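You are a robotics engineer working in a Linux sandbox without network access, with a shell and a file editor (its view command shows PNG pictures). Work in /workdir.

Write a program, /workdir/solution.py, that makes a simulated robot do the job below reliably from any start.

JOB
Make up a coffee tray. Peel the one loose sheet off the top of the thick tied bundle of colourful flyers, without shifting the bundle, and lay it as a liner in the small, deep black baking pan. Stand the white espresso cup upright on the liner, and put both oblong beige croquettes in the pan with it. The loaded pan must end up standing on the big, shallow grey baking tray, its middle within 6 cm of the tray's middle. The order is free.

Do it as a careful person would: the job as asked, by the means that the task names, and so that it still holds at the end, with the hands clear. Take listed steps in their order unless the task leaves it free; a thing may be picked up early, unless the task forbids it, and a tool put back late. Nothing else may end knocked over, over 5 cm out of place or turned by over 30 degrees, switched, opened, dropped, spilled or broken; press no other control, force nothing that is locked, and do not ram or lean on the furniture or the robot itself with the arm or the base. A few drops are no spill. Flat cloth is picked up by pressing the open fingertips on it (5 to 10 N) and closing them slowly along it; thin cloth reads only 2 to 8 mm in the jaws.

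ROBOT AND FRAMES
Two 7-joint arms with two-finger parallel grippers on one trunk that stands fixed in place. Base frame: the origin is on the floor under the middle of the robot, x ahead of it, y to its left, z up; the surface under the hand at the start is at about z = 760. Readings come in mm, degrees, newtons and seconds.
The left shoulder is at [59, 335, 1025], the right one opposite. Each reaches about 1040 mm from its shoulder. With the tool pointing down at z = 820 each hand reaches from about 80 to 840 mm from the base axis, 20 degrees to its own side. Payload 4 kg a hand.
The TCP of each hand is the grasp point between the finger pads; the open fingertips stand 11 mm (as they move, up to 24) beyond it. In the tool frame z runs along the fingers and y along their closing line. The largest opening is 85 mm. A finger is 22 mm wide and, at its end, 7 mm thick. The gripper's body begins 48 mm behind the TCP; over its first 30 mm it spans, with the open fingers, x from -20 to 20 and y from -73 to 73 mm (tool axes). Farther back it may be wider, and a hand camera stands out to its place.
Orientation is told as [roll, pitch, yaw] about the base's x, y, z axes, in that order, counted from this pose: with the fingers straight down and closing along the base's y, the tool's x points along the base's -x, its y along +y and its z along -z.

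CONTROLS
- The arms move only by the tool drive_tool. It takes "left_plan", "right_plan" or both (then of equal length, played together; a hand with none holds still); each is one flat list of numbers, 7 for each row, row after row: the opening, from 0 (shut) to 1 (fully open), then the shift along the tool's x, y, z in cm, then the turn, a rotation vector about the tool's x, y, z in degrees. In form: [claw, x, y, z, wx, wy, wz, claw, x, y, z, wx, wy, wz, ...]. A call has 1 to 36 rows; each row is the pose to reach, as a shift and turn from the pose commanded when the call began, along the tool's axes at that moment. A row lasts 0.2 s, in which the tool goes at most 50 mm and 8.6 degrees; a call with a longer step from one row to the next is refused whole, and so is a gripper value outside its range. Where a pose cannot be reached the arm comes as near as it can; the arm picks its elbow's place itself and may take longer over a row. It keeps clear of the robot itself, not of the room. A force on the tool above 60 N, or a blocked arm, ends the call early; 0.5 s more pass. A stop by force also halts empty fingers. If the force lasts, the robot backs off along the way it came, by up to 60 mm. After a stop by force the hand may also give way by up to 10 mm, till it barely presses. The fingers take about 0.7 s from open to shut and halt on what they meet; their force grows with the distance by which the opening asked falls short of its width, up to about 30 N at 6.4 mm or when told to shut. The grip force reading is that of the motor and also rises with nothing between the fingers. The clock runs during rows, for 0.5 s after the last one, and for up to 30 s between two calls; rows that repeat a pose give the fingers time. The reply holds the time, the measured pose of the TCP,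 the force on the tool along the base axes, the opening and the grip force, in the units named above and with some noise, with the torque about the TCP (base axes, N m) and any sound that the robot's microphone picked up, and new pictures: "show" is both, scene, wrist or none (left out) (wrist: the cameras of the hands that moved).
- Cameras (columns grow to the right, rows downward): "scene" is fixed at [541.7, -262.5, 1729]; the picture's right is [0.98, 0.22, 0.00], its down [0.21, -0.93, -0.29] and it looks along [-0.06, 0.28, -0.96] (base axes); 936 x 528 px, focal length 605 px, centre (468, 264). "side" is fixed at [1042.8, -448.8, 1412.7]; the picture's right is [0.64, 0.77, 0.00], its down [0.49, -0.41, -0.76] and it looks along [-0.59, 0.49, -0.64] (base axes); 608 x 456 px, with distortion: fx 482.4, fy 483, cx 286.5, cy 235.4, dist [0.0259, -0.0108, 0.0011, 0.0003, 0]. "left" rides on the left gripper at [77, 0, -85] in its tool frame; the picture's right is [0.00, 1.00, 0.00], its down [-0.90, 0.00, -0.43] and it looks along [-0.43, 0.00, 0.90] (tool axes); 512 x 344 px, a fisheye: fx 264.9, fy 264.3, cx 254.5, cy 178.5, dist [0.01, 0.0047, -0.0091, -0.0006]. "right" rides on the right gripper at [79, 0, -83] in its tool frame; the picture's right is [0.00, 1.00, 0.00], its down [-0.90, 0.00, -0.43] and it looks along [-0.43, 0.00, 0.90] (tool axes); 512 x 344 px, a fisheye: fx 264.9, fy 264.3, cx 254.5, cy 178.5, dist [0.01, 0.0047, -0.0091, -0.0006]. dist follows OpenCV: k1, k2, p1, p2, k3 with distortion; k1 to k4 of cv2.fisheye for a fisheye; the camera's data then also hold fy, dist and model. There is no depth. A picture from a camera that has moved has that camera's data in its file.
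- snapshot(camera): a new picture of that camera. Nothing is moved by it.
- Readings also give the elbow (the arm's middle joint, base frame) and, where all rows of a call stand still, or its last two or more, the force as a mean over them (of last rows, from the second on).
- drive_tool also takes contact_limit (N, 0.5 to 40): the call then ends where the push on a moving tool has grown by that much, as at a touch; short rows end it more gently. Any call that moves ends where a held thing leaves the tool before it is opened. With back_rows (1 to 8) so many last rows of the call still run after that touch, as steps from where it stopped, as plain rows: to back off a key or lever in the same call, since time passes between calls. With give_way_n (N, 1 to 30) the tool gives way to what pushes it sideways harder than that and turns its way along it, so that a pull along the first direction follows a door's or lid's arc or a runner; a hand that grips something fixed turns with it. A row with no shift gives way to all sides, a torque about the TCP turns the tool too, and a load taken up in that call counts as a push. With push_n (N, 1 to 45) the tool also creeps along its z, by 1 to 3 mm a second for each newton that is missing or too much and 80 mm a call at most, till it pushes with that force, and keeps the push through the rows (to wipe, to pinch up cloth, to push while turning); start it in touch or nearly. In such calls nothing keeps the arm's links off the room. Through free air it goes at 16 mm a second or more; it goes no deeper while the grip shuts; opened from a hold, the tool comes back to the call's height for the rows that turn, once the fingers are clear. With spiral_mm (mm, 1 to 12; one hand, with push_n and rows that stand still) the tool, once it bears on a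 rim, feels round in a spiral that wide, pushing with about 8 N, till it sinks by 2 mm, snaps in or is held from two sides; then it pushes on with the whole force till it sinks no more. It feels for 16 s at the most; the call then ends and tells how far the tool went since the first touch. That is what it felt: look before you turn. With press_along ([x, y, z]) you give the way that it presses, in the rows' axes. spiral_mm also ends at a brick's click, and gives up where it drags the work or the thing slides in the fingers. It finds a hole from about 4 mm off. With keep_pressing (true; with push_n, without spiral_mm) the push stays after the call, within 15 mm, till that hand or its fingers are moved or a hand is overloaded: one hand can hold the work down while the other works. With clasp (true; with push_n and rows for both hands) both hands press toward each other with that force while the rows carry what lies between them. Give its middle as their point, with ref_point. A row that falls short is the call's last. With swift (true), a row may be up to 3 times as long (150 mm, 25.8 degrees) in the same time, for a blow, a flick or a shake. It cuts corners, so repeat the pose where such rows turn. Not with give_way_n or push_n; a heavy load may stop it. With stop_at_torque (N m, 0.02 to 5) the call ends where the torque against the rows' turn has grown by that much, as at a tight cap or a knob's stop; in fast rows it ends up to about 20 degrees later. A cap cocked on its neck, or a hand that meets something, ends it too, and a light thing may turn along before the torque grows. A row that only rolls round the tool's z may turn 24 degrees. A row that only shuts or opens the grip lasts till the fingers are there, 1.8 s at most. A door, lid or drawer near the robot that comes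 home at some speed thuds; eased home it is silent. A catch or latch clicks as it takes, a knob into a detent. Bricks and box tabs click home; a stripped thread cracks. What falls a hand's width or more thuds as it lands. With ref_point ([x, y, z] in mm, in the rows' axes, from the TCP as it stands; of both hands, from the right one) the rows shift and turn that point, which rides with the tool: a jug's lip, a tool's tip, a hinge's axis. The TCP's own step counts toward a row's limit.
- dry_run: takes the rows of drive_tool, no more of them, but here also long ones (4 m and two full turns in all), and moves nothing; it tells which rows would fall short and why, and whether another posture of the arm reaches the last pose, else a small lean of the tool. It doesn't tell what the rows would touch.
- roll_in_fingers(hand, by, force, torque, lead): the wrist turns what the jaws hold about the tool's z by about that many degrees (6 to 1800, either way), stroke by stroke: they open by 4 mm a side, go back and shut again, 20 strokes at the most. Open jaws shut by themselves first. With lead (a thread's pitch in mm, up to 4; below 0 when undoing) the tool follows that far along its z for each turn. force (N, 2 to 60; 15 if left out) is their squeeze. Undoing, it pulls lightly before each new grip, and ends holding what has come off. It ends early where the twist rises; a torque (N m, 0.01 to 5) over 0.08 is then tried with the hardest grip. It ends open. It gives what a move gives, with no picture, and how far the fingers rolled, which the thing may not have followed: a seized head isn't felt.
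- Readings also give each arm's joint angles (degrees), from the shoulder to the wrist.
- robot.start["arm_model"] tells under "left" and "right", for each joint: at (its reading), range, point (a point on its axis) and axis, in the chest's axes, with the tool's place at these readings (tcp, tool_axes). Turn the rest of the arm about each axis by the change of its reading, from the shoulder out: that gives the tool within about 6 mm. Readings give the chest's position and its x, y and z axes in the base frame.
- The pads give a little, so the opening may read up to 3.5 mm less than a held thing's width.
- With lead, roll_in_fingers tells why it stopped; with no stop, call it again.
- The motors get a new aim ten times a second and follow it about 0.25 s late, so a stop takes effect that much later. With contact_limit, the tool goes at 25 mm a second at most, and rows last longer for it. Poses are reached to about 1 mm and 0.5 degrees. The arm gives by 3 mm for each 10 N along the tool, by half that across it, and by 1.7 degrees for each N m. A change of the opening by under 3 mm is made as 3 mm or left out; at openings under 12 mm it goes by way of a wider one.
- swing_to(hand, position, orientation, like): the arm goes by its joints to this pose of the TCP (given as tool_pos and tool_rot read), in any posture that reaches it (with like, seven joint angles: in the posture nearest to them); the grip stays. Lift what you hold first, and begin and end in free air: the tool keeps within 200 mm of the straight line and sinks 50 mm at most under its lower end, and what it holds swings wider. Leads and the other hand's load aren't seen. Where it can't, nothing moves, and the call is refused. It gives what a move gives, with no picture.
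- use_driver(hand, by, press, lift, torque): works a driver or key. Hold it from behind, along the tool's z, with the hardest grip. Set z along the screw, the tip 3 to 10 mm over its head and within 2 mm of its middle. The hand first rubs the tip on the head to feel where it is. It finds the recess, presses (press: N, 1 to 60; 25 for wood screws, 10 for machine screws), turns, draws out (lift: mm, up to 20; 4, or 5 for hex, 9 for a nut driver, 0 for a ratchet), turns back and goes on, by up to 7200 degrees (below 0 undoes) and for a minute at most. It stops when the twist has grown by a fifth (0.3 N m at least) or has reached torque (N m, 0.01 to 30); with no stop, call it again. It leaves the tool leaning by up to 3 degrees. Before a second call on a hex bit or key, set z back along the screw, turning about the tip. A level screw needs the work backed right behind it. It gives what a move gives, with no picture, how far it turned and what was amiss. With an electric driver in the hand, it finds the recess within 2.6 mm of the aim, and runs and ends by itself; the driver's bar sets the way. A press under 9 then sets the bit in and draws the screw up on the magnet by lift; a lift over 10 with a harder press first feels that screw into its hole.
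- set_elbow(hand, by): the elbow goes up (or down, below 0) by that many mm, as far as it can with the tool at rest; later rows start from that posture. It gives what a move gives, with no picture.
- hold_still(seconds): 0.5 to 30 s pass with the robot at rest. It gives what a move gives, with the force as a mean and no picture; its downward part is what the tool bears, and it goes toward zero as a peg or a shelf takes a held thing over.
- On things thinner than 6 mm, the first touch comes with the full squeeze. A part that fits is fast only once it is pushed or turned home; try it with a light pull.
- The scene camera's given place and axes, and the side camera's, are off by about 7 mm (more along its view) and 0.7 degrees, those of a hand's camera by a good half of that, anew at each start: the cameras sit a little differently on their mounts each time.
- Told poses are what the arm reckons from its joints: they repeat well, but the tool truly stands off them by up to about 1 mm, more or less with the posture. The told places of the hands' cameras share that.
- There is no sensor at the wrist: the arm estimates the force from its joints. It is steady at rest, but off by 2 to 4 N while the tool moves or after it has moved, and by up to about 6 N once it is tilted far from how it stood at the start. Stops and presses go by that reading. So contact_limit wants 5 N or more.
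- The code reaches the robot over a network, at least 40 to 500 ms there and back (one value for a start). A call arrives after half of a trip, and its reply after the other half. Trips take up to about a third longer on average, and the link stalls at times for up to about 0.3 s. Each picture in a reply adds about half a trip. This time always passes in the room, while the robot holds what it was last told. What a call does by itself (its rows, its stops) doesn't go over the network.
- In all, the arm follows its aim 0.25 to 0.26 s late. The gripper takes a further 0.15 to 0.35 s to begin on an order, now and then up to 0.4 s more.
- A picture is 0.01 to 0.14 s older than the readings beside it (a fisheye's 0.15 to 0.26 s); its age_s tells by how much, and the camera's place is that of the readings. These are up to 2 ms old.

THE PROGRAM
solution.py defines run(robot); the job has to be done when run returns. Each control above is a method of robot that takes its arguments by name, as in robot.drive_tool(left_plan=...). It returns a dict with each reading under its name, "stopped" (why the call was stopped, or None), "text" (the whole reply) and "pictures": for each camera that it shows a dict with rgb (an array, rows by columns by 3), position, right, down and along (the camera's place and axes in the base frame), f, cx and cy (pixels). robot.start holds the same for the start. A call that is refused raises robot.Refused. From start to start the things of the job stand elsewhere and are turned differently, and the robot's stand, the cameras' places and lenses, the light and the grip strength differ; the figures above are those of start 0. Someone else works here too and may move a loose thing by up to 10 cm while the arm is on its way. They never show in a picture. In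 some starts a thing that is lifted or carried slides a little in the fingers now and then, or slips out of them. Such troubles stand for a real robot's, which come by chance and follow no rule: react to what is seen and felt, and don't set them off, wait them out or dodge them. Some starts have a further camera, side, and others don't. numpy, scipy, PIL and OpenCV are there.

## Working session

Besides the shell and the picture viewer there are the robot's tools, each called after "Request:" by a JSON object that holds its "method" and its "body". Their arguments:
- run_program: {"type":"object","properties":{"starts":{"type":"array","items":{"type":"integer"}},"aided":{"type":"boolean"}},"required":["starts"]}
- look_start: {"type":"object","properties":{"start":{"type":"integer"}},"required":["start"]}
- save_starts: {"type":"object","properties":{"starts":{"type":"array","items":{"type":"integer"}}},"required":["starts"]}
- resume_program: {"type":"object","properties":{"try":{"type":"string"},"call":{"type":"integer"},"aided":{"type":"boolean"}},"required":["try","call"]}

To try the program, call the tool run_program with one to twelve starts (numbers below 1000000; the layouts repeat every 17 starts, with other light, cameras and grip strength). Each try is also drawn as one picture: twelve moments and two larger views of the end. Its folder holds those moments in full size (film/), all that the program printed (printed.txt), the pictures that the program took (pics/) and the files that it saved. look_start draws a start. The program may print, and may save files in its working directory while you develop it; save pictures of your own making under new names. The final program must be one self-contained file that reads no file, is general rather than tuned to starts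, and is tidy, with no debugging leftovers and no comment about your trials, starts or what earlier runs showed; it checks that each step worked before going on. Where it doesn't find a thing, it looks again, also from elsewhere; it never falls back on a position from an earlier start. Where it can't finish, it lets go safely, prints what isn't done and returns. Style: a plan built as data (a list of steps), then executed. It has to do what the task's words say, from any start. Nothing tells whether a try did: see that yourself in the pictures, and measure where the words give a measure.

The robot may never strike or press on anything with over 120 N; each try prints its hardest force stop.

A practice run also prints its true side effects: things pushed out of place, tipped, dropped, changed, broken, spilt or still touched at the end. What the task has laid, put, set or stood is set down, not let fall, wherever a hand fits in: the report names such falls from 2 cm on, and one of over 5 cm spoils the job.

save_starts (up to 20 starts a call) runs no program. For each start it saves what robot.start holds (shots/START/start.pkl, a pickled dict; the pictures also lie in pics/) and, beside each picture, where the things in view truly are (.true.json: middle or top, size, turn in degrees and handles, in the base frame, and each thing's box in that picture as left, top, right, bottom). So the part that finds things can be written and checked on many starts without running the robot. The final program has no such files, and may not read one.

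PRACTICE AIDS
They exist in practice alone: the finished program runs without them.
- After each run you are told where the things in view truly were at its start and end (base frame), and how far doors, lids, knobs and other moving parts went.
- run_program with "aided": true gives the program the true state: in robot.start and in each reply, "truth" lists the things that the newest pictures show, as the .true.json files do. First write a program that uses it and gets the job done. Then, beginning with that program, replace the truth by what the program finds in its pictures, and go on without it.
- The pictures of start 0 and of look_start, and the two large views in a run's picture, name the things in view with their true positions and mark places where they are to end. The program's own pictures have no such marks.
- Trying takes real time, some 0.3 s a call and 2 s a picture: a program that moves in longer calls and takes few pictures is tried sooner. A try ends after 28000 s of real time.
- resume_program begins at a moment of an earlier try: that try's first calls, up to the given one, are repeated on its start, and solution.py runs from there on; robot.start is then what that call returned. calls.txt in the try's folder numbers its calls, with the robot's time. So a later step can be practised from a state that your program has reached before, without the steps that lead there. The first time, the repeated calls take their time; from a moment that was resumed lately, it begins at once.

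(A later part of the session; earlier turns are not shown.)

```bash
cd /workdir; cat src/00_head.py src/10_camera.py src/20_find.py
```

```text
"""Make up a coffee tray.

The pan goes onto the tray first, while it is empty. The loose sheet is then slid over the
bundle's edge, taken by its faces, peeled off and trailed into the pan. The cup and the two
croquettes follow. Everything is found with the hand cameras, looked at again just before it
is gripped, and checked after it has been set down.

Lengths are in mm and angles in degrees, in the base frame. A pose of a hand is
[x, y, z, yaw, lean x, lean y]: the TCP, the turn about the fingers (not wrapped, so that it
follows the last joint) and the way in which the fingers lean off straight down.
"""
from dataclasses import dataclass, replace
from functools import cached_property
from itertools import combinations, filterfalse, product
from typing import Callable, NamedTuple

import cv2
import numpy as np
from scipy import ndimage
from scipy.optimize import least_squares, minimize
from scipy.spatial.transform import Rotation


# ---------------------------------------------------------------- sizes

class Size(NamedTuple):
    length: float
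    width: float
    height: float
    corner: float


TABLE = 760.0
WORKSPACE = np.array([200.0, -680.0]), np.array([1060.0, 680.0])
PAN = Size(200, 170, 40, 18)
TRAY = Size(360, 260, 20, 14)
BUNDLE = Size(280, 200, 56, 2)
SHEET = Size(200, 110, 1, 0)
CUP = Size(53, 53, 50, 26.5)
CROQUETTE = Size(65, 26, 25, 12)
HANDLE_REACH = 65.0     # from the cup's axis to the end of its handle
METAL = 3.6             # wall and floor of the pan and the tray
OVERHANG = 37.0         # of the sheet, beyond the bundle's edge, when it is taken
BITE = 22.0             # how far the fingers reach onto the sheet

FULL_OPENING = 85.0
UPPER_ARM, FOREARM, WRIST_TO_TCP = 421.0, 314.0, 309.0
REACH = 722.0           # from shoulder to wrist, with some bend left in the elbow
CAMERA_ON_TOOL = np.array([78.0, 0.0, -84.0])
DOWN = np.diag([-1.0, 1.0, -1.0])
HOVER = 105.0           # above a grasp, for the last look
LEAST_LIFT, LEAST_SAG = 42.0, 4.0
TRAVEL_HEIGHT = TABLE + 175


class Setback(Exception):
    """Something did not go as intended; the step may be tried again."""


# ---------------------------------------------------------------- geometry

def unit(angle):
    return np.stack([np.cos(np.radians(angle)), np.sin(np.radians(angle))], -1)


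def heading(vector):
    return np.degrees(np.arctan2(vector[..., 1], vector[..., 0]))


def wrap(angle, period=360):
    return (angle + period / 2) % period - period / 2


def turned(xy, angle):
    xy = np.asarray(xy, float)
    return xy[..., :1] * unit(angle) + xy[..., 1:2] * unit(np.add(angle, 90))


def norm(vector):
    return np.linalg.norm(vector, axis=-1)


def at_height(xy, z):
    return np.concatenate([xy, np.broadcast_to(z, xy.shape[:-1])[..., None]], -1)


@dataclass(frozen=True)
class Thing:
    """Middle, heading (long side, cup's handle or sheet's header) and height of the underside."""
    xy: np.ndarray
    yaw: float
    z: float = TABLE
    score: float = 0.0

    def world(self, local):
        return self.xy + turned(local, self.yaw)

    def local(self, xy):
        return turned(xy - self.xy, -self.yaw)

    def outside(self, xy, size):
        """Signed distance of points from this thing's outline."""
        gap = np.abs(self.local(xy)) - np.array(size[:2]) / 2 + size.corner
        return norm(np.maximum(gap, 0)) + np.minimum(gap.max(-1), 0) - size.corner


def outline(size, spacing):
    """Points along a rounded rectangle, and their outward normals."""
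    half = np.array(size[:2]) / 2 - size.corner
    points, normals = [], []
    for side in range(4):
        angle = 90 * side
        out, along = half[side % 2], half[1 - side % 2]
        count = round(2 * along / spacing)
        for k in range(count):
            points.append(turned([out + size.corner, along * (2 * (k + 0.5) / count - 1)], angle))
            normals.append(unit(angle))
        count = round(np.pi / 2 * size.corner / spacing)
        for k in range(count):
            normals.append(unit(angle + 90 * (k + 0.5) / count))
            points.append(turned([out, along], angle) + size.corner * normals[-1])
    return np.array(points), np.array(normals)


def axes(pose):
    """The tool's axes as the columns of a matrix, for one pose or for rows of poses."""
    zero = np.zeros_like(pose[..., 3])
    lean = Rotation.from_rotvec(np.stack([pose[..., 5], -pose[..., 4], zero], -1), degrees=True)
    spin = Rotation.from_rotvec(np.stack([zero, zero, pose[..., 3]], -1), degrees=True)
    return (lean * spin).as_matrix() @ DOWN


def placed(points, poses):
    """Points given in the tool's frame, in the room."""
    return poses[..., None, :3] + points @ np.swapaxes(axes(poses), -1, -2)


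def pose_with(point, on_tool, yaw, lean=(0, 0)):
    """The pose that brings a point given in the tool's frame to a point in the room."""
    pose = np.array([*point, yaw, *lean], float)
    pose[:3] -= axes(pose) @ on_tool
    return pose


def finger_length(opening):
    """How far the fingertips stand beyond the TCP; they swing on links 57.5 mm long."""
    return np.sqrt(57.5 ** 2 - (opening / 2 - 5.7) ** 2) - 33.0


def tips_at(xy, z, yaw, lean=(0, 0), opening=0.0):
    return pose_with([*xy, z], [0, 0, finger_length(opening)], yaw, lean)


def raised(pose, height):
    return pose + np.multiply.outer(height, [0, 0, 1, 0, 0, 0])


def carried(pose, start, goal, turn):
    """The pose after a thing held in it has gone from start to goal and turned about its middle."""
    xy = goal + turned(pose[:2] - start, turn)
    lean = turned(pose[4:], turn)
    yaw = np.asarray(pose[3] + turn)[..., None]
    return np.concatenate([at_height(xy, pose[2]), yaw, lean], -1)



# ---------------------------------------------------------------- pictures

def hand_parts(opening):
    """Convex pieces that cover the fingers, their links and the gripper's body, in the tool's frame."""
    half, tip = opening / 2, finger_length(opening)
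    pieces = [[(11, half, tip), (11, half + 7, tip), (11, half, tip - 40), (11, half + 9, tip - 40)],
              [(19, half - 1, tip - 36), (13, half + 18, tip - 35), (13, half + 32, tip - 46),
               (19, 6, -66), (14, half / 2 + 50, -60)],
              [(22, 0, -52), (22, 60, -52), (38, 0, -72), (38, 60, -72)]]
    return [np.array([(x * front, y * side, z) for x, y, z in piece for front in (-1, 1)], float)
            for piece in pieces for side in (-1, 1)]


def beige(red, green, blue, span):
    """How far each pixel has the colour of a croquette: a little yellower than the span around it."""
    yellow = green - 0.6 * red - 0.4 * blue
    yellow -= np.nanmedian(yellow)
    warm = np.interp(green - blue, (0.1, 0.2, 0.58, 0.7), (0, 1, 1, 0)) * np.interp(red - green, (-0.05, -0.01), (0, 1))
    # Wood that is bright enough to burn out the red looks yellower too.
    levels, woods = [0.0], [0.0]
    for level in np.arange(4.6, 5.6, 0.03):
        alike = (warm > 0.5) & (np.abs(blue - level) < 0.02)
        if alike.sum() > 1500:
            levels.append(level)
            woods.append(max(np.percentile(yellow[alike], 60), 0))
    excess = yellow - np.interp(blue, levels, woods)
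    ground = ndimage.grey_opening(cv2.GaussianBlur(np.nan_to_num(excess), (0, 0), span / 16), round(span))
    share = np.interp(excess - np.maximum(ground, 0), (0.005, 0.045), (0, 1)) * np.interp(yellow, (0.15, 0.2), (1, 0)) * warm
    filled = ndimage.grey_closing(np.nan_to_num(share), round(span / 2))
    return np.float32(np.where(green > np.log(12 + 247), filled, share))


class View:
    """A picture from a hand camera, and the way from points in the room to its pixels."""

    def __init__(self, picture, arm):
        self.picture, self.arm = picture, arm
        self.pose, self.opening = arm.pose, arm.width
        self.rgb = picture["rgb"].astype(np.float32)
        self.correct(arm.camera_error)

    def correct(self, error):
        """Shift (mm) and turn (degrees) the camera, along and about its own axes, from its told place."""
        told = np.array([self.picture[key] for key in ("right", "down", "along")]).T
        self.position = self.picture["position"] + told @ error[:3]
        self.frame = told @ Rotation.from_rotvec(error[3:], degrees=True).as_matrix()

    def pixels(self, points):
        x, y, z = np.moveaxis((points - self.position) @ self.frame, -1, 0)
        radius = np.hypot(x, y) + 1e-9
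        angle = np.minimum(np.arctan2(radius, z), 1.4)
        scale = angle * np.polyval([*self.picture["dist"][::-1], 1], angle ** 2) / radius
        return np.stack([self.picture["f"] * scale * x + self.picture["cx"],
                         self.picture["fy"] * scale * y + self.picture["cy"]], -1)

    @cached_property
    def clear(self):
        """The pixels that show the room, rather than the hand or the lens's rim."""
        rows, columns = np.indices(self.rgb.shape[:2])
        hand = np.zeros(rows.shape, np.uint8)
        for part in hand_parts(self.opening):
            edges = np.concatenate([np.linspace(a, b, 5) for a, b in combinations(part, 2)])
            cv2.fillConvexPoly(hand, cv2.convexHull(self.pixels(placed(edges, self.pose)).astype(np.int32)), 1)
        angle = np.hypot(columns - self.picture["cx"], rows - self.picture["cy"]) / self.picture["f"]
        return (cv2.distanceTransform(1 - hand, cv2.DIST_L2, 3) > 7) & (angle < 1.02)

    @cached_property
    def tints(self):
        """Logarithms of colour ratios: their steps depend on neither exposure nor colour cast."""
        logs = np.log(cv2.GaussianBlur(self.rgb, (0, 0), 0.7) + 12)
        logs[~self.clear] = np.nan
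        red, green, blue = cv2.split(logs)
        span = 1.5 * CROQUETTE.width * self.picture["f"] / (self.position[2] - TABLE - CROQUETTE.height)
        return {"light": 0.3 * red + 0.5 * green + 0.2 * blue, "white": blue, "green": green - red,
                "blue": blue - red, "beige": beige(red, green, blue, span)}

    def trust(self, points):
        """How much this picture counts for things at these points: most if near and seen from above."""
        rays = self.position - points
        steepness = rays[..., 2] / norm(rays)
        return np.clip((steepness - 0.55) / 0.3, 0, 1) * np.minimum(350 / norm(rays), 2)

    def sample(self, image, points):
        """An image's values where these points appear; NaN where they are out of sight."""
        where = self.pixels(points).astype(np.float32)
        flat = where.reshape(-1, where.shape[-2], 2)
        values = cv2.remap(image, flat, None, cv2.INTER_LINEAR, borderValue=(np.nan,) * 4)
        return values.reshape(where.shape[:-1] + image.shape[2:])

    def error_effect(self, points):
        """How each part of a camera error shifts the places on a level where these points are seen."""
        rays = points - self.position
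        levers = np.eye(3)[:2] - (rays[:, :2] / rays[:, 2:])[:, :, None] * [0, 0, 1]
        return np.concatenate([levers @ self.frame, np.radians(np.cross(rays[:, None], levers) @ self.frame)], -1)


def grid(low, high, pitch):
    return np.stack(np.meshgrid(*(np.arange(a, b, pitch) for a, b in zip(low, high)), indexing="ij"), -1)


def grain(view, table):
    """The fine pattern of the table top as seen from above, and where the picture shows it well."""
    light = view.sample(view.tints["light"], table)
    sharp = np.isfinite(light) & (norm(table - view.position) < 1.5 * (view.position[2] - TABLE))
    light = np.nan_to_num(light, nan=np.nanmedian(light))
    pattern = cv2.GaussianBlur(light, (0, 0), 1.2) - cv2.GaussianBlur(light, (0, 0), 5)
    return (128 + 127 * np.tanh(pattern / 0.04)).astype(np.uint8), ndimage.minimum_filter(sharp, 31)


def calibrate(views):
    """Find how the hand cameras sit on their mounts: the table has to look alike in all pictures."""
    arms = list(dict.fromkeys(view.arm for view in views))
    table = at_height(grid(*WORKSPACE, 1.5), TABLE)
    spots = np.argwhere(np.ones(np.array(table.shape[:2]) // 14)) * 14
    for slack in (3.0, 0.6):
        effects, shifts = [np.zeros((0, 6 * len(arms)))], [np.zeros(0)]
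        for (one, first), (two, second) in combinations([(view, grain(view, table)) for view in views], 2):
            shared = spots[(first[1] & second[1])[tuple(spots.T)]]
            if len(shared) < 10:
                continue
            start = shared[:, ::-1].astype(np.float32)
            end, found, mismatch = cv2.calcOpticalFlowPyrLK(first[0], second[0], start, None, winSize=(31, 31), maxLevel=2)
            good = (found.ravel() > 0) & (mismatch.ravel() < 25)
            effect = np.zeros((good.sum(), 2, len(arms), 6))
            effect[:, :, arms.index(two.arm)] += two.error_effect(table[tuple(shared[good].T)])
            effect[:, :, arms.index(one.arm)] -= one.error_effect(table[tuple(shared[good].T)])
            effects.append(effect.reshape(-1, 6 * len(arms)))
            shifts.append(1.5 * (end - start)[good, ::-1].ravel())
        effect, shift = np.vstack(effects), np.concatenate(shifts)
        known = np.concatenate([arm.camera_error for arm in arms])
        change = np.zeros_like(known)
        stiffness = np.tile([1 / 4, 1 / 4, 1 / 5, 1 / 0.4, 1 / 0.4, 1 / 0.4], len(arms)) * 3
        for scale in np.geomspace(3 * slack, slack, 20):
            weight = 1 / (1 + ((effect @ change + shift) / scale) ** 2)
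            change = np.linalg.lstsq(np.vstack([effect * weight[:, None], np.diag(stiffness)]),
                                     -np.concatenate([shift * weight, stiffness * known]))[0]
        for arm, error in zip(arms, (known + change).reshape(-1, 6)):
            arm.camera_error = error
        for view in views:
            view.correct(view.arm.camera_error)


# ---------------------------------------------------------------- finding things by their edges

class Edge(NamedTuple):
    """Points on a thing at which a tint rises toward the inside, or runs along as a line."""
    points: np.ndarray
    normals: np.ndarray
    height: float
    tint: str
    contrast: float
    blur: float = 1.2
    is_line: bool = False
    slopes: tuple = (-np.inf, np.inf)   # it shows only to a camera this far outside it, per mm of height

    def shows_at(self, slope):
        return (slope > self.slopes[0]) & (slope <= self.slopes[1])


class Shape(NamedTuple):
    edges: list
    symmetry: float
    pitch: float        # of the first, coarse search
    least_score: float
    plainness: Callable = lambda views, thing: 1.0


def grid_lines(xs, ys):
    """Points and normals on the lines x = xs and y = ys, midway between their crossings."""
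    across = list(product(xs, np.convolve(ys, (0.5, 0.5), "valid")))
    along = list(product(np.convolve(xs, (0.5, 0.5), "valid"), ys))
    return np.array(across + along), np.array([(1.0, 0.0)] * len(across) + [(0.0, 1.0)] * len(along))


def oval(length, width, count):
    circle = unit(np.arange(count) * 360 / count)
    return circle * [length / 2, width / 2], unit(heading(circle / [length, width]))


def basin(size, spacing):
    """Dark walls: the rim of the far ones, the foot of the near ones, and the lighter floor between."""
    points, normals = outline(size, spacing)
    return [Edge(points - 2.4 * normals, normals, size.height, "light", -0.4, 2, slopes=(-np.inf, 0.05)),
            Edge(points[::2] - 2 * normals[::2], normals[::2], 5, "light", -0.4, 2.5, slopes=(0.05, np.inf)),
            Edge(points[::2] - 4.5 * normals[::2], normals[::2], 9, "light", 0.15, 2.5, slopes=(-np.inf, -0.15))]


def plain_beige(views, thing):
    """How evenly an oval is beige while its surroundings are not, unlike any pattern or round thing."""
    inner = np.vstack([oval(52, 17, 16)[0], oval(28, 5, 8)[0]])
    outer = np.vstack([oval(80, 42, 24)[0], oval(96, 58, 16)[0]])
    total = weight = 0.0
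    for view in views:
        inside, outside = (view.sample(view.tints["beige"], at_height(thing.world(points), thing.z + 12))
                           for points in (inner, outer))
        if min(np.isfinite(inside).mean(), np.isfinite(outside).mean()) > 0.4:
            trust = view.trust(np.array([*thing.xy, thing.z]))
            total += trust * max(np.nanmean(inside) - 1.5 * np.nanmean(outside), 0)
            weight += trust
    return total / max(weight, 0.1)


TOP_FLYER = Size(272, 190, 0, 0)
HEADER_POINTS, HEADER_NORMALS = outline(Size(18.5, 102, 0, 0), 9)
HANDLE_POINTS = np.array([(x, 0.0) for x in range(34, 58, 4)])

TRAY_SHAPE = Shape(basin(TRAY, 20), 180, 4, 0.55)
PAN_SHAPE = Shape(basin(PAN, 12), 180, 4, 0.48)
BUNDLE_SHAPE = Shape([Edge(*outline(TOP_FLYER, 14), BUNDLE.height, "white", 0.3, 1.5)], 180, 4, 0.35)
SHEET_SHAPE = Shape([Edge(HEADER_POINTS + [85.7, 0], HEADER_NORMALS, 0.5, "green", 0.3),
                     Edge(*grid_lines((71.5, 30, -12, -53.5, -95), (-51, -17.3, 17.3, 51)),
                          0.5, "green", 0.1, is_line=True)], 360, 2.5, 0.3)
CUP_SHAPE = Shape([Edge(*oval(49, 49, 24), CUP.height - 1, "white", 0.25, 1.7, is_line=True),
                   Edge(*oval(44, 44, 12), CUP.height - 1, "white", -0.25),
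                   Edge(HANDLE_POINTS, unit(np.full(len(HANDLE_POINTS), 90)), CUP.height - 7,
                        "white", 0.25, 4.5, is_line=True)], 360, 2.5, 0.68)
CROQUETTE_SHAPE = Shape([Edge(*oval(63, 26, 28), 12, "beige", 0.4)], 180, 2.5, 0.27, plain_beige)


def edge_maps(views, edge, plane, pitch):
    """For normals in 24 directions: how clearly the pictures show such an edge at each place."""
    normals = np.float32(unit(np.arange(0, 360, 15)))
    blur = max(0.8, edge.blur / pitch)
    total = weight = 0.0
    for view in views:
        tint = cv2.GaussianBlur(view.sample(view.tints[edge.tint], plane), (0, 0), blur)
        rise = np.array(np.gradient(tint * (-2.5 * blur / edge.contrast)))
        if edge.is_line:
            bend = np.array([np.gradient(part) for part in rise]) * (1.5 * blur)
            evidence = np.tensordot(normals[:, :, None] * normals[:, None], bend, 2)
        else:
            evidence = np.tensordot(normals, rise, 1)
        rays = np.float32(view.position - plane)
        slope = np.tensordot(normals, rays[..., :2] / rays[..., 2:], (1, 2))
        trust = np.float32(view.trust(plane)) * np.isfinite(evidence[0])
        total += trust * edge.shows_at(slope) * np.tanh(np.nan_to_num(evidence))
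        weight += trust
    return total / np.maximum(weight, 0.5)


def search(views, shape, window, z, count):
    """The places in a window at which a shape fits best, roughly."""
    margin = int(max(norm(edge.points).max() for edge in shape.edges) / shape.pitch) + 2
    plane = grid(window[0] - margin * shape.pitch, window[1] + margin * shape.pitch, shape.pitch)
    rows, columns = np.array(plane.shape[:2]) - 2 * margin
    yaws = np.linspace(0, shape.symmetry, int(np.radians(shape.symmetry) * margin / 1.8), endpoint=False)
    scores = np.zeros((len(yaws), rows, columns), np.float32)
    for edge in shape.edges:
        maps = edge_maps(views, edge, at_height(plane, z + edge.height), shape.pitch)
        for score, yaw in zip(scores, yaws):
            cells = np.round(turned(edge.points, yaw) / shape.pitch).astype(int) + margin
            for (i, j), way in zip(cells, np.round((heading(edge.normals) + yaw) / 15).astype(int)):
                score += maps[way % 24, i:i + rows, j:j + columns]
    best = scores.max(0)
    peaks = np.argwhere((best == ndimage.maximum_filter(best, 7)) & (best > 0))
    peaks = peaks[np.argsort(-best[tuple(peaks.T)])[:count]]
    return [Thing(plane[i + margin, j + margin], yaws[scores[:, i, j].argmax()], z) for i, j in peaks]


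def trace(view, edge, thing, reach):
    """For an edge's points in sight: how they move with the thing's x, y, z and yaw, how far the
    picture is trusted, how well it shows the edge just there, and where and how well it does best."""
    points = at_height(thing.world(edge.points), thing.z + edge.height)
    normals = at_height(turned(edge.normals, thing.yaw), 0.0)
    rays = view.position - points
    slope = (rays * normals).sum(1) / rays[:, 2]
    effect = np.column_stack([normals[:, :2], -slope, np.radians((turned(edge.points, 90) * edge.normals).sum(1))])
    blur = max(edge.blur, norm(rays).mean() / 260)
    span = round(2 * (reach + 2 * blur))
    offsets = np.arange(-span, span + 1) / 2
    profiles = view.sample(view.tints[edge.tint], points[:, None] + offsets[:, None] * normals[:, None])
    seen = np.isfinite(profiles).all(1) & edge.shows_at(slope)
    order = 2 if edge.is_line else 1
    response = ndimage.gaussian_filter1d(profiles[seen] - profiles[seen, span, None], 2 * blur, order=order, mode="nearest")
    response *= -2.5 * (2 * blur) ** order / edge.contrast
    likely = np.maximum(response, 0) * np.maximum(1 - (offsets / (reach + blur)) ** 2, 0)
    peak = (likely / (likely.max(1, keepdims=True) + 1e-9)) ** 10 + 1e-9
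    return (effect[seen], view.trust(points[seen]), np.tanh(response[:, span]),
            peak @ offsets / peak.sum(1), np.tanh(likely.max(1)))


def refine(views, shape, thing):
    """Settle a shape on the edges nearby, and score it by how much of it shows."""
    floor = thing.z
    for reach in (5, 3, 2, 2):
        traces = [trace(view, edge, thing, reach) for view in views for edge in shape.edges]
        effect, trust, evidence, offsets, strength = map(np.concatenate, zip(*traces))
        stiffness, change = np.diag([0.1, 0.1, 0.5, 0.01]), np.zeros(4)
        for _ in range(5):
            weight = trust * strength ** 2 / (1 + (3 * (effect @ change - offsets) / reach) ** 2)
            change = np.linalg.solve(effect.T * weight @ effect + stiffness,
                                     effect.T @ (weight * offsets) + stiffness[2] * (floor - thing.z))
        thing = Thing(thing.xy + change[:2], thing.yaw + change[3], thing.z + change[2])
    enough = 0.4 * sum(len(edge.points) for edge in shape.edges)
    return replace(thing, z=floor, score=trust @ evidence / max(trust.sum(), enough) * shape.plainness(views, thing))


def around(xy, reach):
    return xy - reach, xy + reach


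def find(views, shape, window=WORKSPACE, z=TABLE, count=5):
    """The things of this shape that the pictures show in a window, the clearest first."""
    found = []
    candidates = [refine(views, shape, thing) for thing in search(views, shape, window, z, count)]
    for thing in sorted(candidates, key=lambda t: -t.score):
        if thing.score >= shape.least_score and all(norm(thing.xy - other.xy) > 18 for other in found):
            found.append(thing)
    return found


def follow(views, shape, thing, others=(), window=None):
    """A thing that was seen before: where it was, unless it shows more clearly somewhere near."""
    stayed = refine(views, shape, thing)
    for rival in find(views, shape, window or around(thing.xy, 125), thing.z):
        if all(norm(rival.xy - other.xy) > 18 for other in others):
            if stayed.score < shape.least_score or rival.score > stayed.score + 0.18:
                return rival
    return stayed if stayed.score >= shape.least_score else None


def rim_shows(view, cup):
    """How clearly a cup's rim stands out as a light ring at just this place."""
    rings = cup.xy + np.multiply.outer((20.5, 24.5, 28.5), unit(np.arange(0, 360, 6)))
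    inner, rim, outer = view.sample(view.tints["white"], at_height(rings, cup.z + CUP.height))
    return np.nansum(np.tanh((2 * rim - inner - outer) / 0.3)) / max(np.isfinite(inner + outer).sum(), 10)


def sag_of(view, cup):
    """How far a held cup has slid down from where it should hang."""
    return max(range(0, 36, 2), key=lambda sag: rim_shows(view, replace(cup, z=cup.z - sag)))


def shows_table(view):
    """The pixels that are smooth and of the table top's colour, which is the commonest light one."""
    colours = np.dstack([view.tints[name] for name in ("light", "green", "blue")]) / np.float32([0.5, 0.1, 0.17])
    samples = colours[view.clear][::20]
    wood = np.median(samples[samples[:, 0] > np.median(samples[:, 0])], 0)
    for _ in range(5):
        wood = np.average(samples, 0, np.exp(-8 * norm(samples - wood) ** 2))
    steep = ndimage.gaussian_gradient_magnitude(view.tints["white"], 1.0) > 0.025
    plain = ndimage.binary_opening((np.abs(colours - wood).max(-1) < 1) & ~steep, iterations=5)
    return np.where(view.clear, plain, np.nan).astype(np.float32)


class Clutter:
    """What else stands on the table: the room that the pictures show, but never as empty."""
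    PITCH, TALLEST = 6.0, 84.0

    def __init__(self, views, known):
        plane = grid(*WORKSPACE, self.PITCH)
        masks = [shows_table(view) for view in views]
        filled = np.all([thing.outside(plane, size) > 14 for thing, size in known], 0)
        layers = []
        for height in np.arange(0, self.TALLEST, self.PITCH):
            level = at_height(plane, TABLE + height)
            empty = np.fmax.reduce([view.sample(mask, level) for view, mask in zip(views, masks)])
            filled = ndimage.binary_opening(filled & (empty < 0.9), np.ones((4, 4)))
            layers.append(filled)
        self.distances = self.PITCH * ndimage.distance_transform_edt(~np.dstack(layers + [np.zeros_like(filled)] * 8))

    def distance(self, points):
        cells = (points - [*WORKSPACE[0], TABLE]) / self.PITCH
        return ndimage.map_coordinates(self.distances, np.moveaxis(cells, -1, 0), order=1, mode="nearest")
```

```bash
cd /workdir; cat src/30_arm.py src/40_plan.py
```

```text
# ---------------------------------------------------------------- arms

class Arm:
    def __init__(self, robot, name, readings):
        self.robot, self.name, self.readings = robot, name, readings
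        self.side = 1 if name == "left" else -1
        model = robot.start["arm_model"][name]
        self.shoulder = np.add(robot.start["chest position"], model["point"][1])
        self.opening = FULL_OPENING
        self.yaw = 0.0
        self.camera_error = np.zeros(6)
        self.rest = np.array([400, 470 * self.side, 1050, 230 * self.side, 0, 0], float)

    @property
    def pose(self):
        spin = Rotation.from_euler("xyz", self.readings[self.name + "_tool_rot"], degrees=True)
        fingers = spin.apply([0, 0, -1])
        lean = np.degrees(np.arctan2(norm(fingers[:2]), -fingers[2])) * unit(heading(fingers))
        level = Rotation.from_rotvec([-lean[1], lean[0], 0], degrees=True) * spin
        yaw = self.yaw + wrap(heading(level.apply([1, 0, 0])) - self.yaw)
        return np.array([*self.readings[self.name + "_tool_pos"], yaw, *lean])

    @property
    def width(self):
        return self.readings[self.name + "_grip_width"]

    @property
    def squeeze(self):
        return self.readings[self.name + "_gripper_force"]

    @property
    def holds(self):
        return self.squeeze > 1.2 and self.width > self.opening + 0.6

    def middle_yaw(self, xy):
        """The yaw at which the last joint stands in the middle of its range."""
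        return heading(xy - self.shoulder[:2]) + 180 * self.side

    def unwrapped(self, yaw, xy):
        middle = self.middle_yaw(xy)
        return middle + wrap(yaw - middle)

    def wrist(self, poses):
        return poses[..., :3] - WRIST_TO_TCP * axes(poses)[..., 2] - self.shoulder

    def posture(self, poses, swivel=0):
        """Joint angles with the elbow straight up; the wrist's also for an elbow swivelled aside."""
        wrist = self.wrist(poses)
        span = norm(wrist)
        elbow = np.arccos(np.clip((span ** 2 - UPPER_ARM ** 2 - FOREARM ** 2)
                                  / (2 * UPPER_ARM * FOREARM), -1, 1))
        upper = (np.arctan2(norm(wrist[..., :2]), wrist[..., 2])
                 - np.arctan2(FOREARM * np.sin(elbow), UPPER_ARM + FOREARM * np.cos(elbow)))
        swing = np.radians(heading(wrist))
        forearm = (Rotation.from_rotvec(swivel * wrist / span[..., None], degrees=True)
                   * Rotation.from_euler("ZY", np.stack([swing, upper + elbow], -1)))
        rest = forearm.inv().as_matrix() @ axes(poses) * [-1, -1, 1]
        joints = [-self.side * swing, upper, 0 * swing, elbow,
                  self.side * np.arctan2(rest[..., 1, 2], rest[..., 0, 2]),
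                  np.arccos(np.clip(rest[..., 2, 2], -1, 1)),
                  self.side * np.arctan2(rest[..., 2, 1], -rest[..., 2, 0])]
        return np.degrees(np.stack(joints, -1))

    def reaches(self, poses):
        span = norm(self.wrist(poses))
        twist = np.abs(poses[..., 3] - self.middle_yaw(poses[..., :2]))
        wrist_free = False
        for swivel in (0, -25, 25, -50, 50):
            joints = self.posture(poses, swivel)
            wrist_free |= (joints[..., 5] < 104) & (np.abs(joints[..., 6]) < 150)
        return (span < REACH) & (span > 300) & (twist < 145) & wrist_free

    def _order(self, control, **arguments):
        try:
            reply = control(**arguments)
        except self.robot.Refused as refusal:
            raise Setback(f"{self.name} arm: {refusal}") from refusal
        self.readings.update(reply)
        return reply

    def play(self, poses, openings, **options):
        here = self.pose
        tool = axes(here)
        shifts = (poses[:, :3] - here[:3]) @ tool / 10
        turns = Rotation.from_matrix(tool.T @ axes(poses)).as_rotvec(degrees=True)
        plan = np.column_stack([np.clip(openings / FULL_OPENING, 0, 1), shifts, turns]).round(5)
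        reply = self._order(self.robot.drive_tool, **{self.name + "_plan": plan.ravel().tolist()},
                            show="none", **options)
        self.opening, self.yaw = openings[-1], (here[3] + poses[-1, 3]) / 2
        self.yaw = self.pose[3]
        return reply["stopped"]

    def _follow(self, waypoints, opening, speed, **options):
        """Go smoothly through the waypoints; tell why the arm stopped early, if it did."""
        corners = [self.pose, *waypoints]
        fine = np.concatenate([np.linspace(a, b, 30) for a, b in zip(corners, corners[1:])])
        spins = Rotation.from_matrix(axes(fine))
        rows = np.maximum(norm(np.diff(fine[:, :3], axis=0)) / (0.2 * speed),
                          np.degrees((spins[:-1].inv() * spins[1:]).magnitude()) / min(7.5, speed / 22))
        rows = np.concatenate([[0], np.cumsum(rows + 1e-9)])
        count = int(np.ceil(rows[-1])) + 2
        pace = np.minimum(3, np.minimum(np.arange(count) + 1, count - np.arange(count)))
        share = np.cumsum(pace) / pace.sum()
        poses = np.column_stack([np.interp(share * rows[-1], rows, column) for column in fine.T])
        openings = self.opening + share * (0 if opening is None else opening - self.opening)
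        for part in np.array_split(np.arange(count), -(-count // 36)):
            stopped = self.play(poses[part], openings[part], **options)
            if stopped:
                return stopped
            miss = self.pose - poses[part[-1]]
            if norm(miss[:3]) > 8 or norm(miss[3:]) > 4:
                return "the hand fell short of its pose"
        return None

    def go(self, *waypoints, opening=None, speed=200, **options):
        stopped = self._follow(waypoints, opening, speed, **options)
        if stopped:
            raise Setback(f"{self.name} arm: {stopped}")

    def feel_to(self, pose, force=6, speed=20):
        """Creep toward a pose; tell whether something was touched on the way."""
        stopped = self._follow([pose], None, speed, contact_limit=force)
        if stopped and "force" not in stopped:
            raise Setback(f"{self.name} arm: {stopped}")
        return bool(stopped)

    def touch_down(self, pose):
        """Creep toward a pose until a touch repeats, and tell how far above the pose the hand is."""
        for _ in range(4):
            before = self.pose[2]
            if not self.feel_to(pose, force=7) or before - self.pose[2] < 7 or self.pose[2] - pose[2] < 16:
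                break
            self.go(raised(self.pose, 4), speed=40)
        return self.pose[2] - pose[2]

    def grip(self, *openings, **options):
        """Move only the fingers, through these openings."""
        return self.play(np.tile(self.pose, (len(openings), 1)), np.array(openings, float), **options)

    def swing(self, pose):
        """Go by the joints, into the posture that the planning counts on."""
        spin = Rotation.from_matrix(axes(pose) @ DOWN).as_euler("xyz", degrees=True)
        self._order(self.robot.swing_to, hand=self.name, position=pose[:3].tolist(),
                    orientation=spin.tolist(), like=self.posture(pose).tolist())
        self.yaw = pose[3]

    def rise(self):
        """Go up to the travelling height, drawing the hand in where the reach is short."""
        goal = self.aloft(self.pose)
        if self.pose[2] < TRAVEL_HEIGHT - 5 and self._follow([goal], None, 200):
            self.go(goal)

    def aloft(self, pose):
        pose = raised(pose, max(0, TRAVEL_HEIGHT - pose[2]))
        excess = max(0, norm(self.wrist(pose)) - REACH)
        pose[:2] -= 1.2 * excess * unit(heading(pose[:2] - self.shoulder[:2]))
        return pose

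    def travel(self, pose, opening=None):
        """Bring the empty hand to a pose, passing above everything on the table."""
        if np.abs(self.pose - pose).max() < 3 and opening in (None, self.opening):
            return
        near = norm(self.pose[:2] - pose[:2]) < 40 and norm(self.pose[3:] - pose[3:]) < 20
        if not near:
            self.rise()
            if self._follow([self.aloft(pose)], opening, 200):
                self.swing(self.aloft(pose))
        if norm(self.pose[:3] - pose[:3]) > 3 or opening not in (None, self.opening):
            self.go(pose, opening=opening)

    def look(self):
        self.grip(self.opening)
        picture = self.robot.snapshot(camera=self.name)["pictures"][self.name]
        return View(picture, self)

    def look_from(self, camera, yaw, lean=(0, 0)):
        self.travel(pose_with(camera, CAMERA_ON_TOOL, yaw, lean), FULL_OPENING)
        return self.look()

    def look_down_on(self, xy, height, turn=0.0):
        """A picture from as nearly above a spot as the reach allows."""
        outward = heading(xy - self.shoulder[:2])
        from_beyond = [(-20, 17), (-60, 9), (-100, 0)]
        for back, lean in [*product(range(20, 400, 20), (25, 35, 45)), *from_beyond]:
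            camera = [*(xy - back * unit(outward)), TABLE + height]
            view = (outward + 180 * self.side + turn, lean * unit(outward + turn / 2))
            if self.reaches(pose_with(camera, CAMERA_ON_TOOL, *view)):
                return self.look_from(camera, *view)
        raise Setback(f"the {self.name} camera cannot get above {xy.round()}")


# ---------------------------------------------------------------- choosing grasps

class Obstacles(NamedTuple):
    """The things of the job as upright blocks, and the roughly known clutter around them."""
    blocks: list
    clutter: Clutter

    def clearance(self, points):
        """The least distance of each set of points from the blocks."""
        least = np.full(points.shape[:-2], 100.0)
        for thing, size in self.blocks:
            aside = thing.outside(points[..., :2], size)
            if size in (TRAY, PAN):
                aside = np.abs(aside + METAL / 2) - METAL / 2
            above = points[..., 2] - thing.z - size.height
            apart = np.hypot(np.maximum(aside, 0), np.maximum(above, 0))
            least = np.minimum(least, (apart + np.minimum(np.maximum(aside, above), 0)).min(-1))
        return least

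    def cost(self, points):
        cluttered = np.maximum(12 - self.clutter.distance(points), 0)
        return crowding(self.clearance(points)) + 0.4 * cluttered.max(-1) + 6 * cluttered.mean(-1)


def crowding(clearance):
    return 1.0 * np.maximum(14 - clearance, 0) + 12.0 * np.maximum(4 - clearance, 0)


def gripper_points(opening):
    """Points on the fingers, their links, the gripper's body and the camera, in the tool's frame."""
    half, tip = opening / 2, finger_length(opening)
    profile = [(11, half, 0), (11, half + 8, 0), (11, half + 8, 10), (11, half + 8, 20),
               (11, half + 8, 30), (13, half + 16, 38), (13, half + 29, 45), (13, half + 32, 52),
               (19, half + 5, 42), (19, half + 12, 48), (14, half / 2 + 49, 70), (14, 68, 92),
               (38, 20, 90), (38, 38, 120), (46, 46, 170)]
    points = [(x * sx, y * sy, tip - back) for x, y, back in profile for sx in (-1, 0, 1) for sy in (-1, 1)]
    points += product((60, 82, 104), (-24, 0, 24), (-66, -105))
    points += product((-75, -55), (-30, 30), (-85, -125))
    return np.array(points, float)


class Grasp(NamedTuple):
    arm: Arm
    pose: np.ndarray
    opening: float
    held_yaw: float     # the thing's heading once the fingers have closed on it
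    cost: float


class Spots(NamedTuple):
    """Where a thing may be set down: rows of middles, headings and costs, on one floor."""
    xy: np.ndarray
    yaw: np.ndarray
    cost: np.ndarray
    z: float


class Transfer(NamedTuple):
    grasp: Grasp
    start: Thing
    goal: Thing
    turn: float

    def path(self, lift):
        share = np.linspace(0, 1, 37)
        middles = self.start.xy + share[:, None] * (self.goal.xy - self.start.xy)
        return raised(carried(self.grasp.pose, self.start.xy, middles, share * self.turn), lift)

    @property
    def release(self):
        return self.path(self.goal.z - self.start.z)[-1]

    def load(self, pose):
        """The thing as it should hang in the hand at a pose on the way."""
        turn, rise = pose[3] - self.grasp.pose[3], pose[2] - self.grasp.pose[2]
        xy = pose[:2] + turned(self.start.xy - self.grasp.pose[:2], turn)
        return Thing(xy, self.grasp.held_yaw + turn, self.start.z + rise)

    def starting_at(self, thing, symmetry):
        """The same transfer, for a thing that lies a little differently."""
        turn = wrap(thing.yaw - self.start.yaw, symmetry)
        grasp = self.grasp._replace(pose=carried(self.grasp.pose, self.start.xy, thing.xy, turn),
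                                    held_yaw=self.grasp.held_yaw + turn)
        return Transfer(grasp, replace(thing, yaw=self.start.yaw + turn), self.goal, self.turn - turn)


def both_ways(arm, xy, yaw):
    return [arm.unwrapped(yaw + flip, xy) for flip in (0, 180)]


def pan_grasps(arm, pan):
    """One finger inside a wall and one outside, at the wall's middle."""
    for wall, pitch in product((0, 90, 180, 270), (0, -10, 10, -20, 20)):
        lever = PAN[wall // 90 % 2] / 2 - METAL / 2
        xy = pan.xy + lever * unit(pan.yaw + wall)
        for yaw in both_ways(arm, xy, pan.yaw + wall + 90):
            pose = tips_at(xy, pan.z + 14 + abs(pitch) / 10, yaw, pitch * unit(yaw))
            pose[:2] += 13 * np.tan(np.radians(pitch)) * unit(yaw)
            yield Grasp(arm, pose, 32, pan.yaw, abs(pitch) * 0.7 + lever / 3)


def cup_grasps(arm, cup):
    """Across the body, beside the handle, leaning only about the closing line."""
    for skew, pitch in product(range(-45, 46, 15), range(-32, 33, 4)):
        for yaw in both_ways(arm, cup.xy, cup.yaw + skew):
            on_tool = [0, 0, finger_length(CUP.width) - 14]
            pose = pose_with([*cup.xy, cup.z + 30], on_tool, yaw, pitch * unit(yaw))
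            yield Grasp(arm, pose, CUP.width + 20, cup.yaw, abs(pitch) * 0.5 + abs(skew) * 0.06)


def croquette_grasps(arm, croquette):
    """Across the middle, with the fingertips as low as the surface allows."""
    middle = CROQUETTE.height / 2
    for skew, pitch, roll in product((0, -15, 15), range(-40, 41, 5), (0, -6, 6, -12, 12)):
        opening = CROQUETTE.width + 13 + abs(skew) * 0.4
        sideways = np.clip(0.2 * pitch, -6, 6)
        droop = ((11 - abs(sideways)) * np.sin(np.radians(abs(pitch)))
                 + (opening / 2 + 8) * np.sin(np.radians(abs(roll))))
        depth = (middle - 2.5 - droop) / np.cos(np.radians(np.hypot(pitch, roll)))
        if depth < 3.5:
            continue
        cost = abs(pitch) * 0.3 + abs(roll) * 0.8 + abs(skew) * 0.5 + 1.5 * max(0, 7 - depth)
        for yaw in both_ways(arm, croquette.xy, croquette.yaw + skew):
            on_tool = [sideways, 0, finger_length(CROQUETTE.width) - depth]
            pose = pose_with([*croquette.xy, croquette.z + middle], on_tool, yaw, turned([pitch, roll], yaw))
            yield Grasp(arm, pose, opening, croquette.yaw + skew, cost)


def spots_on_tray(tray):
    """The pan's long side is to point away from the robot, as the liner is trailed in that way."""
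    yaw = tray.yaw + np.arange(0, 360, 90)
    room = (np.array(TRAY[:2] * 2) - PAN.length) / 2 - 22
    xy = tray.xy - np.minimum(room, 20)[:, None] * unit(wrap(yaw, 180))
    return Spots(xy, yaw, 2 * np.abs(wrap(yaw - 10, 180)), TABLE + METAL)


def spots_in_pan(pan, wishes, footprint, obstacles):
    """Spots near the wished ones, dearer where the thing's footprint comes close to something."""
    yaws = np.arange(0, 360, 15)
    offsets = np.array(list(product(range(-60, 61, 10), range(-50, 51, 10))), float)
    astray = norm(offsets[:, None] - np.array(wishes)).min(1)
    xy = np.repeat(pan.world(offsets), len(yaws), 0)
    yaw = np.tile(pan.yaw + yaws, len(offsets))
    points = at_height(xy[:, None] + turned(footprint, yaw[:, None]), pan.z + 15)
    room = np.minimum(obstacles.clearance(points), -METAL - pan.outside(points[..., :2], PAN).max(1))
    cost = np.repeat(0.4 * astray, len(yaws)) + crowding(room)
    best = np.concatenate([rows[np.argsort(cost[rows])[:8]] for rows in np.arange(len(xy)).reshape(-1, len(yaws)).T])
    return Spots(xy[best], yaw[best], cost[best], pan.z + METAL)


def best_transfer(thing, grasps, spots, obstacles, release_opening):
    """The cheapest pair of a grasp and a spot between which the arm can carry the thing level."""
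    ranked = []
    for grasp in grasps:
        if grasp.arm.reaches(np.array([grasp.pose, raised(grasp.pose, HOVER)])).all():
            cost = (grasp.cost + obstacles.cost(placed(gripper_points(grasp.opening), grasp.pose))
                    + 0.02 * norm(thing.xy - grasp.arm.shoulder[:2]))
            ranked.append(grasp._replace(cost=cost))
    fingers = gripper_points(release_opening)
    best, lowest = None, np.inf
    for grasp in sorted(ranked, key=lambda g: g.cost):
        if grasp.cost + spots.cost.min() >= lowest:
            break
        arm = grasp.arm
        turns = arm.unwrapped(grasp.pose[3] + spots.yaw - grasp.held_yaw, spots.xy) - grasp.pose[3]
        poses = raised(carried(grasp.pose, thing.xy, spots.xy, turns), spots.z - thing.z)
        usable = np.flatnonzero(arm.reaches(poses) & arm.reaches(raised(poses, HOVER)))
        if not len(usable):
            continue
        costs = (grasp.cost + spots.cost[usable] + 0.04 * np.abs(turns[usable])
                 + crowding(obstacles.clearance(placed(fingers, poses[usable]))))
        for k, cost in sorted(zip(usable, costs), key=lambda pair: pair[1])[:8]:
            transfer = Transfer(grasp, thing, Thing(spots.xy[k], spots.yaw[k], spots.z), turns[k])
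            if cost < lowest and arm.reaches(transfer.path(HOVER)).all():
                best, lowest = transfer, cost
    if best is None:
        raise Setback("no grasp is within reach")
    return best


def carrying_path(transfer, footprint, sag, obstacles):
    """Poses that clear everything on the way even if the load sags, and keep it low in case it falls."""
    grasp, start = transfer.grasp, transfer.start
    load = at_height(start.xy + turned(footprint, grasp.held_yaw), start.z - sag)
    points = np.vstack([(load - grasp.pose[:3]) @ axes(grasp.pose), gripper_points(grasp.opening)])
    path = transfer.path(0)
    lifts = np.full(len(path), LEAST_LIFT)
    for lift in np.arange(LEAST_LIFT, HOVER, 3):
        swept = placed(points, raised(path, lift))
        cluttered = (obstacles.clutter.distance(swept) < 1).mean(-1) > 0.01
        lifts[cluttered | (obstacles.clearance(swept) < 6)] = lift + 3
    apart = norm(path[:, None, :2] - path[:, :2])
    return raised(path, (lifts - np.maximum(apart - 20, 0)).max(1))


def filled(size, spacing):
    """Points that cover a thing's footprint."""
    edge = outline(size, spacing)[0]
    return np.vstack([edge * scale for scale in np.arange(1, 0, -2 * spacing / size.width)])


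PAN_FOOTPRINT = filled(PAN, 14)
CROQUETTE_FOOTPRINT = filled(CROQUETTE, 8)
CUP_FOOTPRINT = np.vstack([filled(CUP, 9), list(product(np.linspace(30, HANDLE_REACH, 5), (-5, 5)))])



# ---------------------------------------------------------------- handling the sheet

# A stage is where the fingertips are along a track, their height above it, and their lean.
REACHING_UNDER = [(-25, 60, 62), (-18, -6, 62), (BITE, -6, 62)]
CLOSING = [(BITE, height, 62) for height in np.linspace(-5, 1, 6)]
PEELING = [(BITE + 15, 55, 50), (BITE + 70, 215, 45)]
# The free end is drawn in over the far rim, so that its edge never stubs against the floor.
TRAILING = [(85, 262, 45), (85, 190, 45), (40, 178, 45), (0, 154, 45), (-35, 120, 45),
            (-55, 95, 45), (-85, 95, 45), (-78, 50, 40), (-68, 33, 35)]
LEAVING = [(-108, 93, 35)]
SHEET_OPENING = 36.0


class Track(NamedTuple):
    """An upright plane in which the fingers move, lean and close."""
    xy: np.ndarray
    z: float
    way: float
    yaw: float

    def poses(self, stages):
        way = unit(self.way)
        return np.array([tips_at(self.xy + along * way, self.z + height, self.yaw, lean * way)
                         for along, height, lean in stages])


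class Lining(NamedTuple):
    arm: Arm
    slide: float        # how far the sheet has still to be slid over the edge
    take: Track         # from the end of the sheet, once it has been slid
    lay: Track          # from the middle of the pan


def best_lining(arms, sheet, bundle, pan, obstacles):
    """The hand, the end of the sheet and the way into the pan that leave the most room."""
    slides = np.arange(-80.0, BUNDLE.length)
    options = []
    for arm, inward, along, flip in product(arms, (sheet.yaw, sheet.yaw + 180),
                                            (pan.yaw, pan.yaw + 180), (90, -90)):
        ends = sheet.xy - (SHEET.length / 2 + slides[:, None]) * unit(inward)
        k = np.argmax(bundle.outside(ends, BUNDLE) >= OVERHANG)
        take = Track(ends[k], TABLE + BUNDLE.height, inward, arm.unwrapped(inward + flip, ends[k]))
        lay = Track(pan.xy, pan.z + METAL, along, take.yaw + wrap(along - inward))
        hand = placed(gripper_points(SHEET_OPENING), take.poses(REACHING_UNDER))
        poses = np.vstack([take.poses(REACHING_UNDER + PEELING), lay.poses(TRAILING + LEAVING)])
        if arm.reaches(poses).all() and obstacles.clearance(hand).min() > 0:
            cost = obstacles.cost(hand).max() + 0.2 * abs(slides[k]) + 0.05 * norm(take.xy - arm.shoulder[:2])
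            options.append((cost, Lining(arm, slides[k], take, lay)))
    if not options:
        raise Setback("neither end of the sheet is within reach")
    return min(options, key=lambda option: option[0])[1]
```

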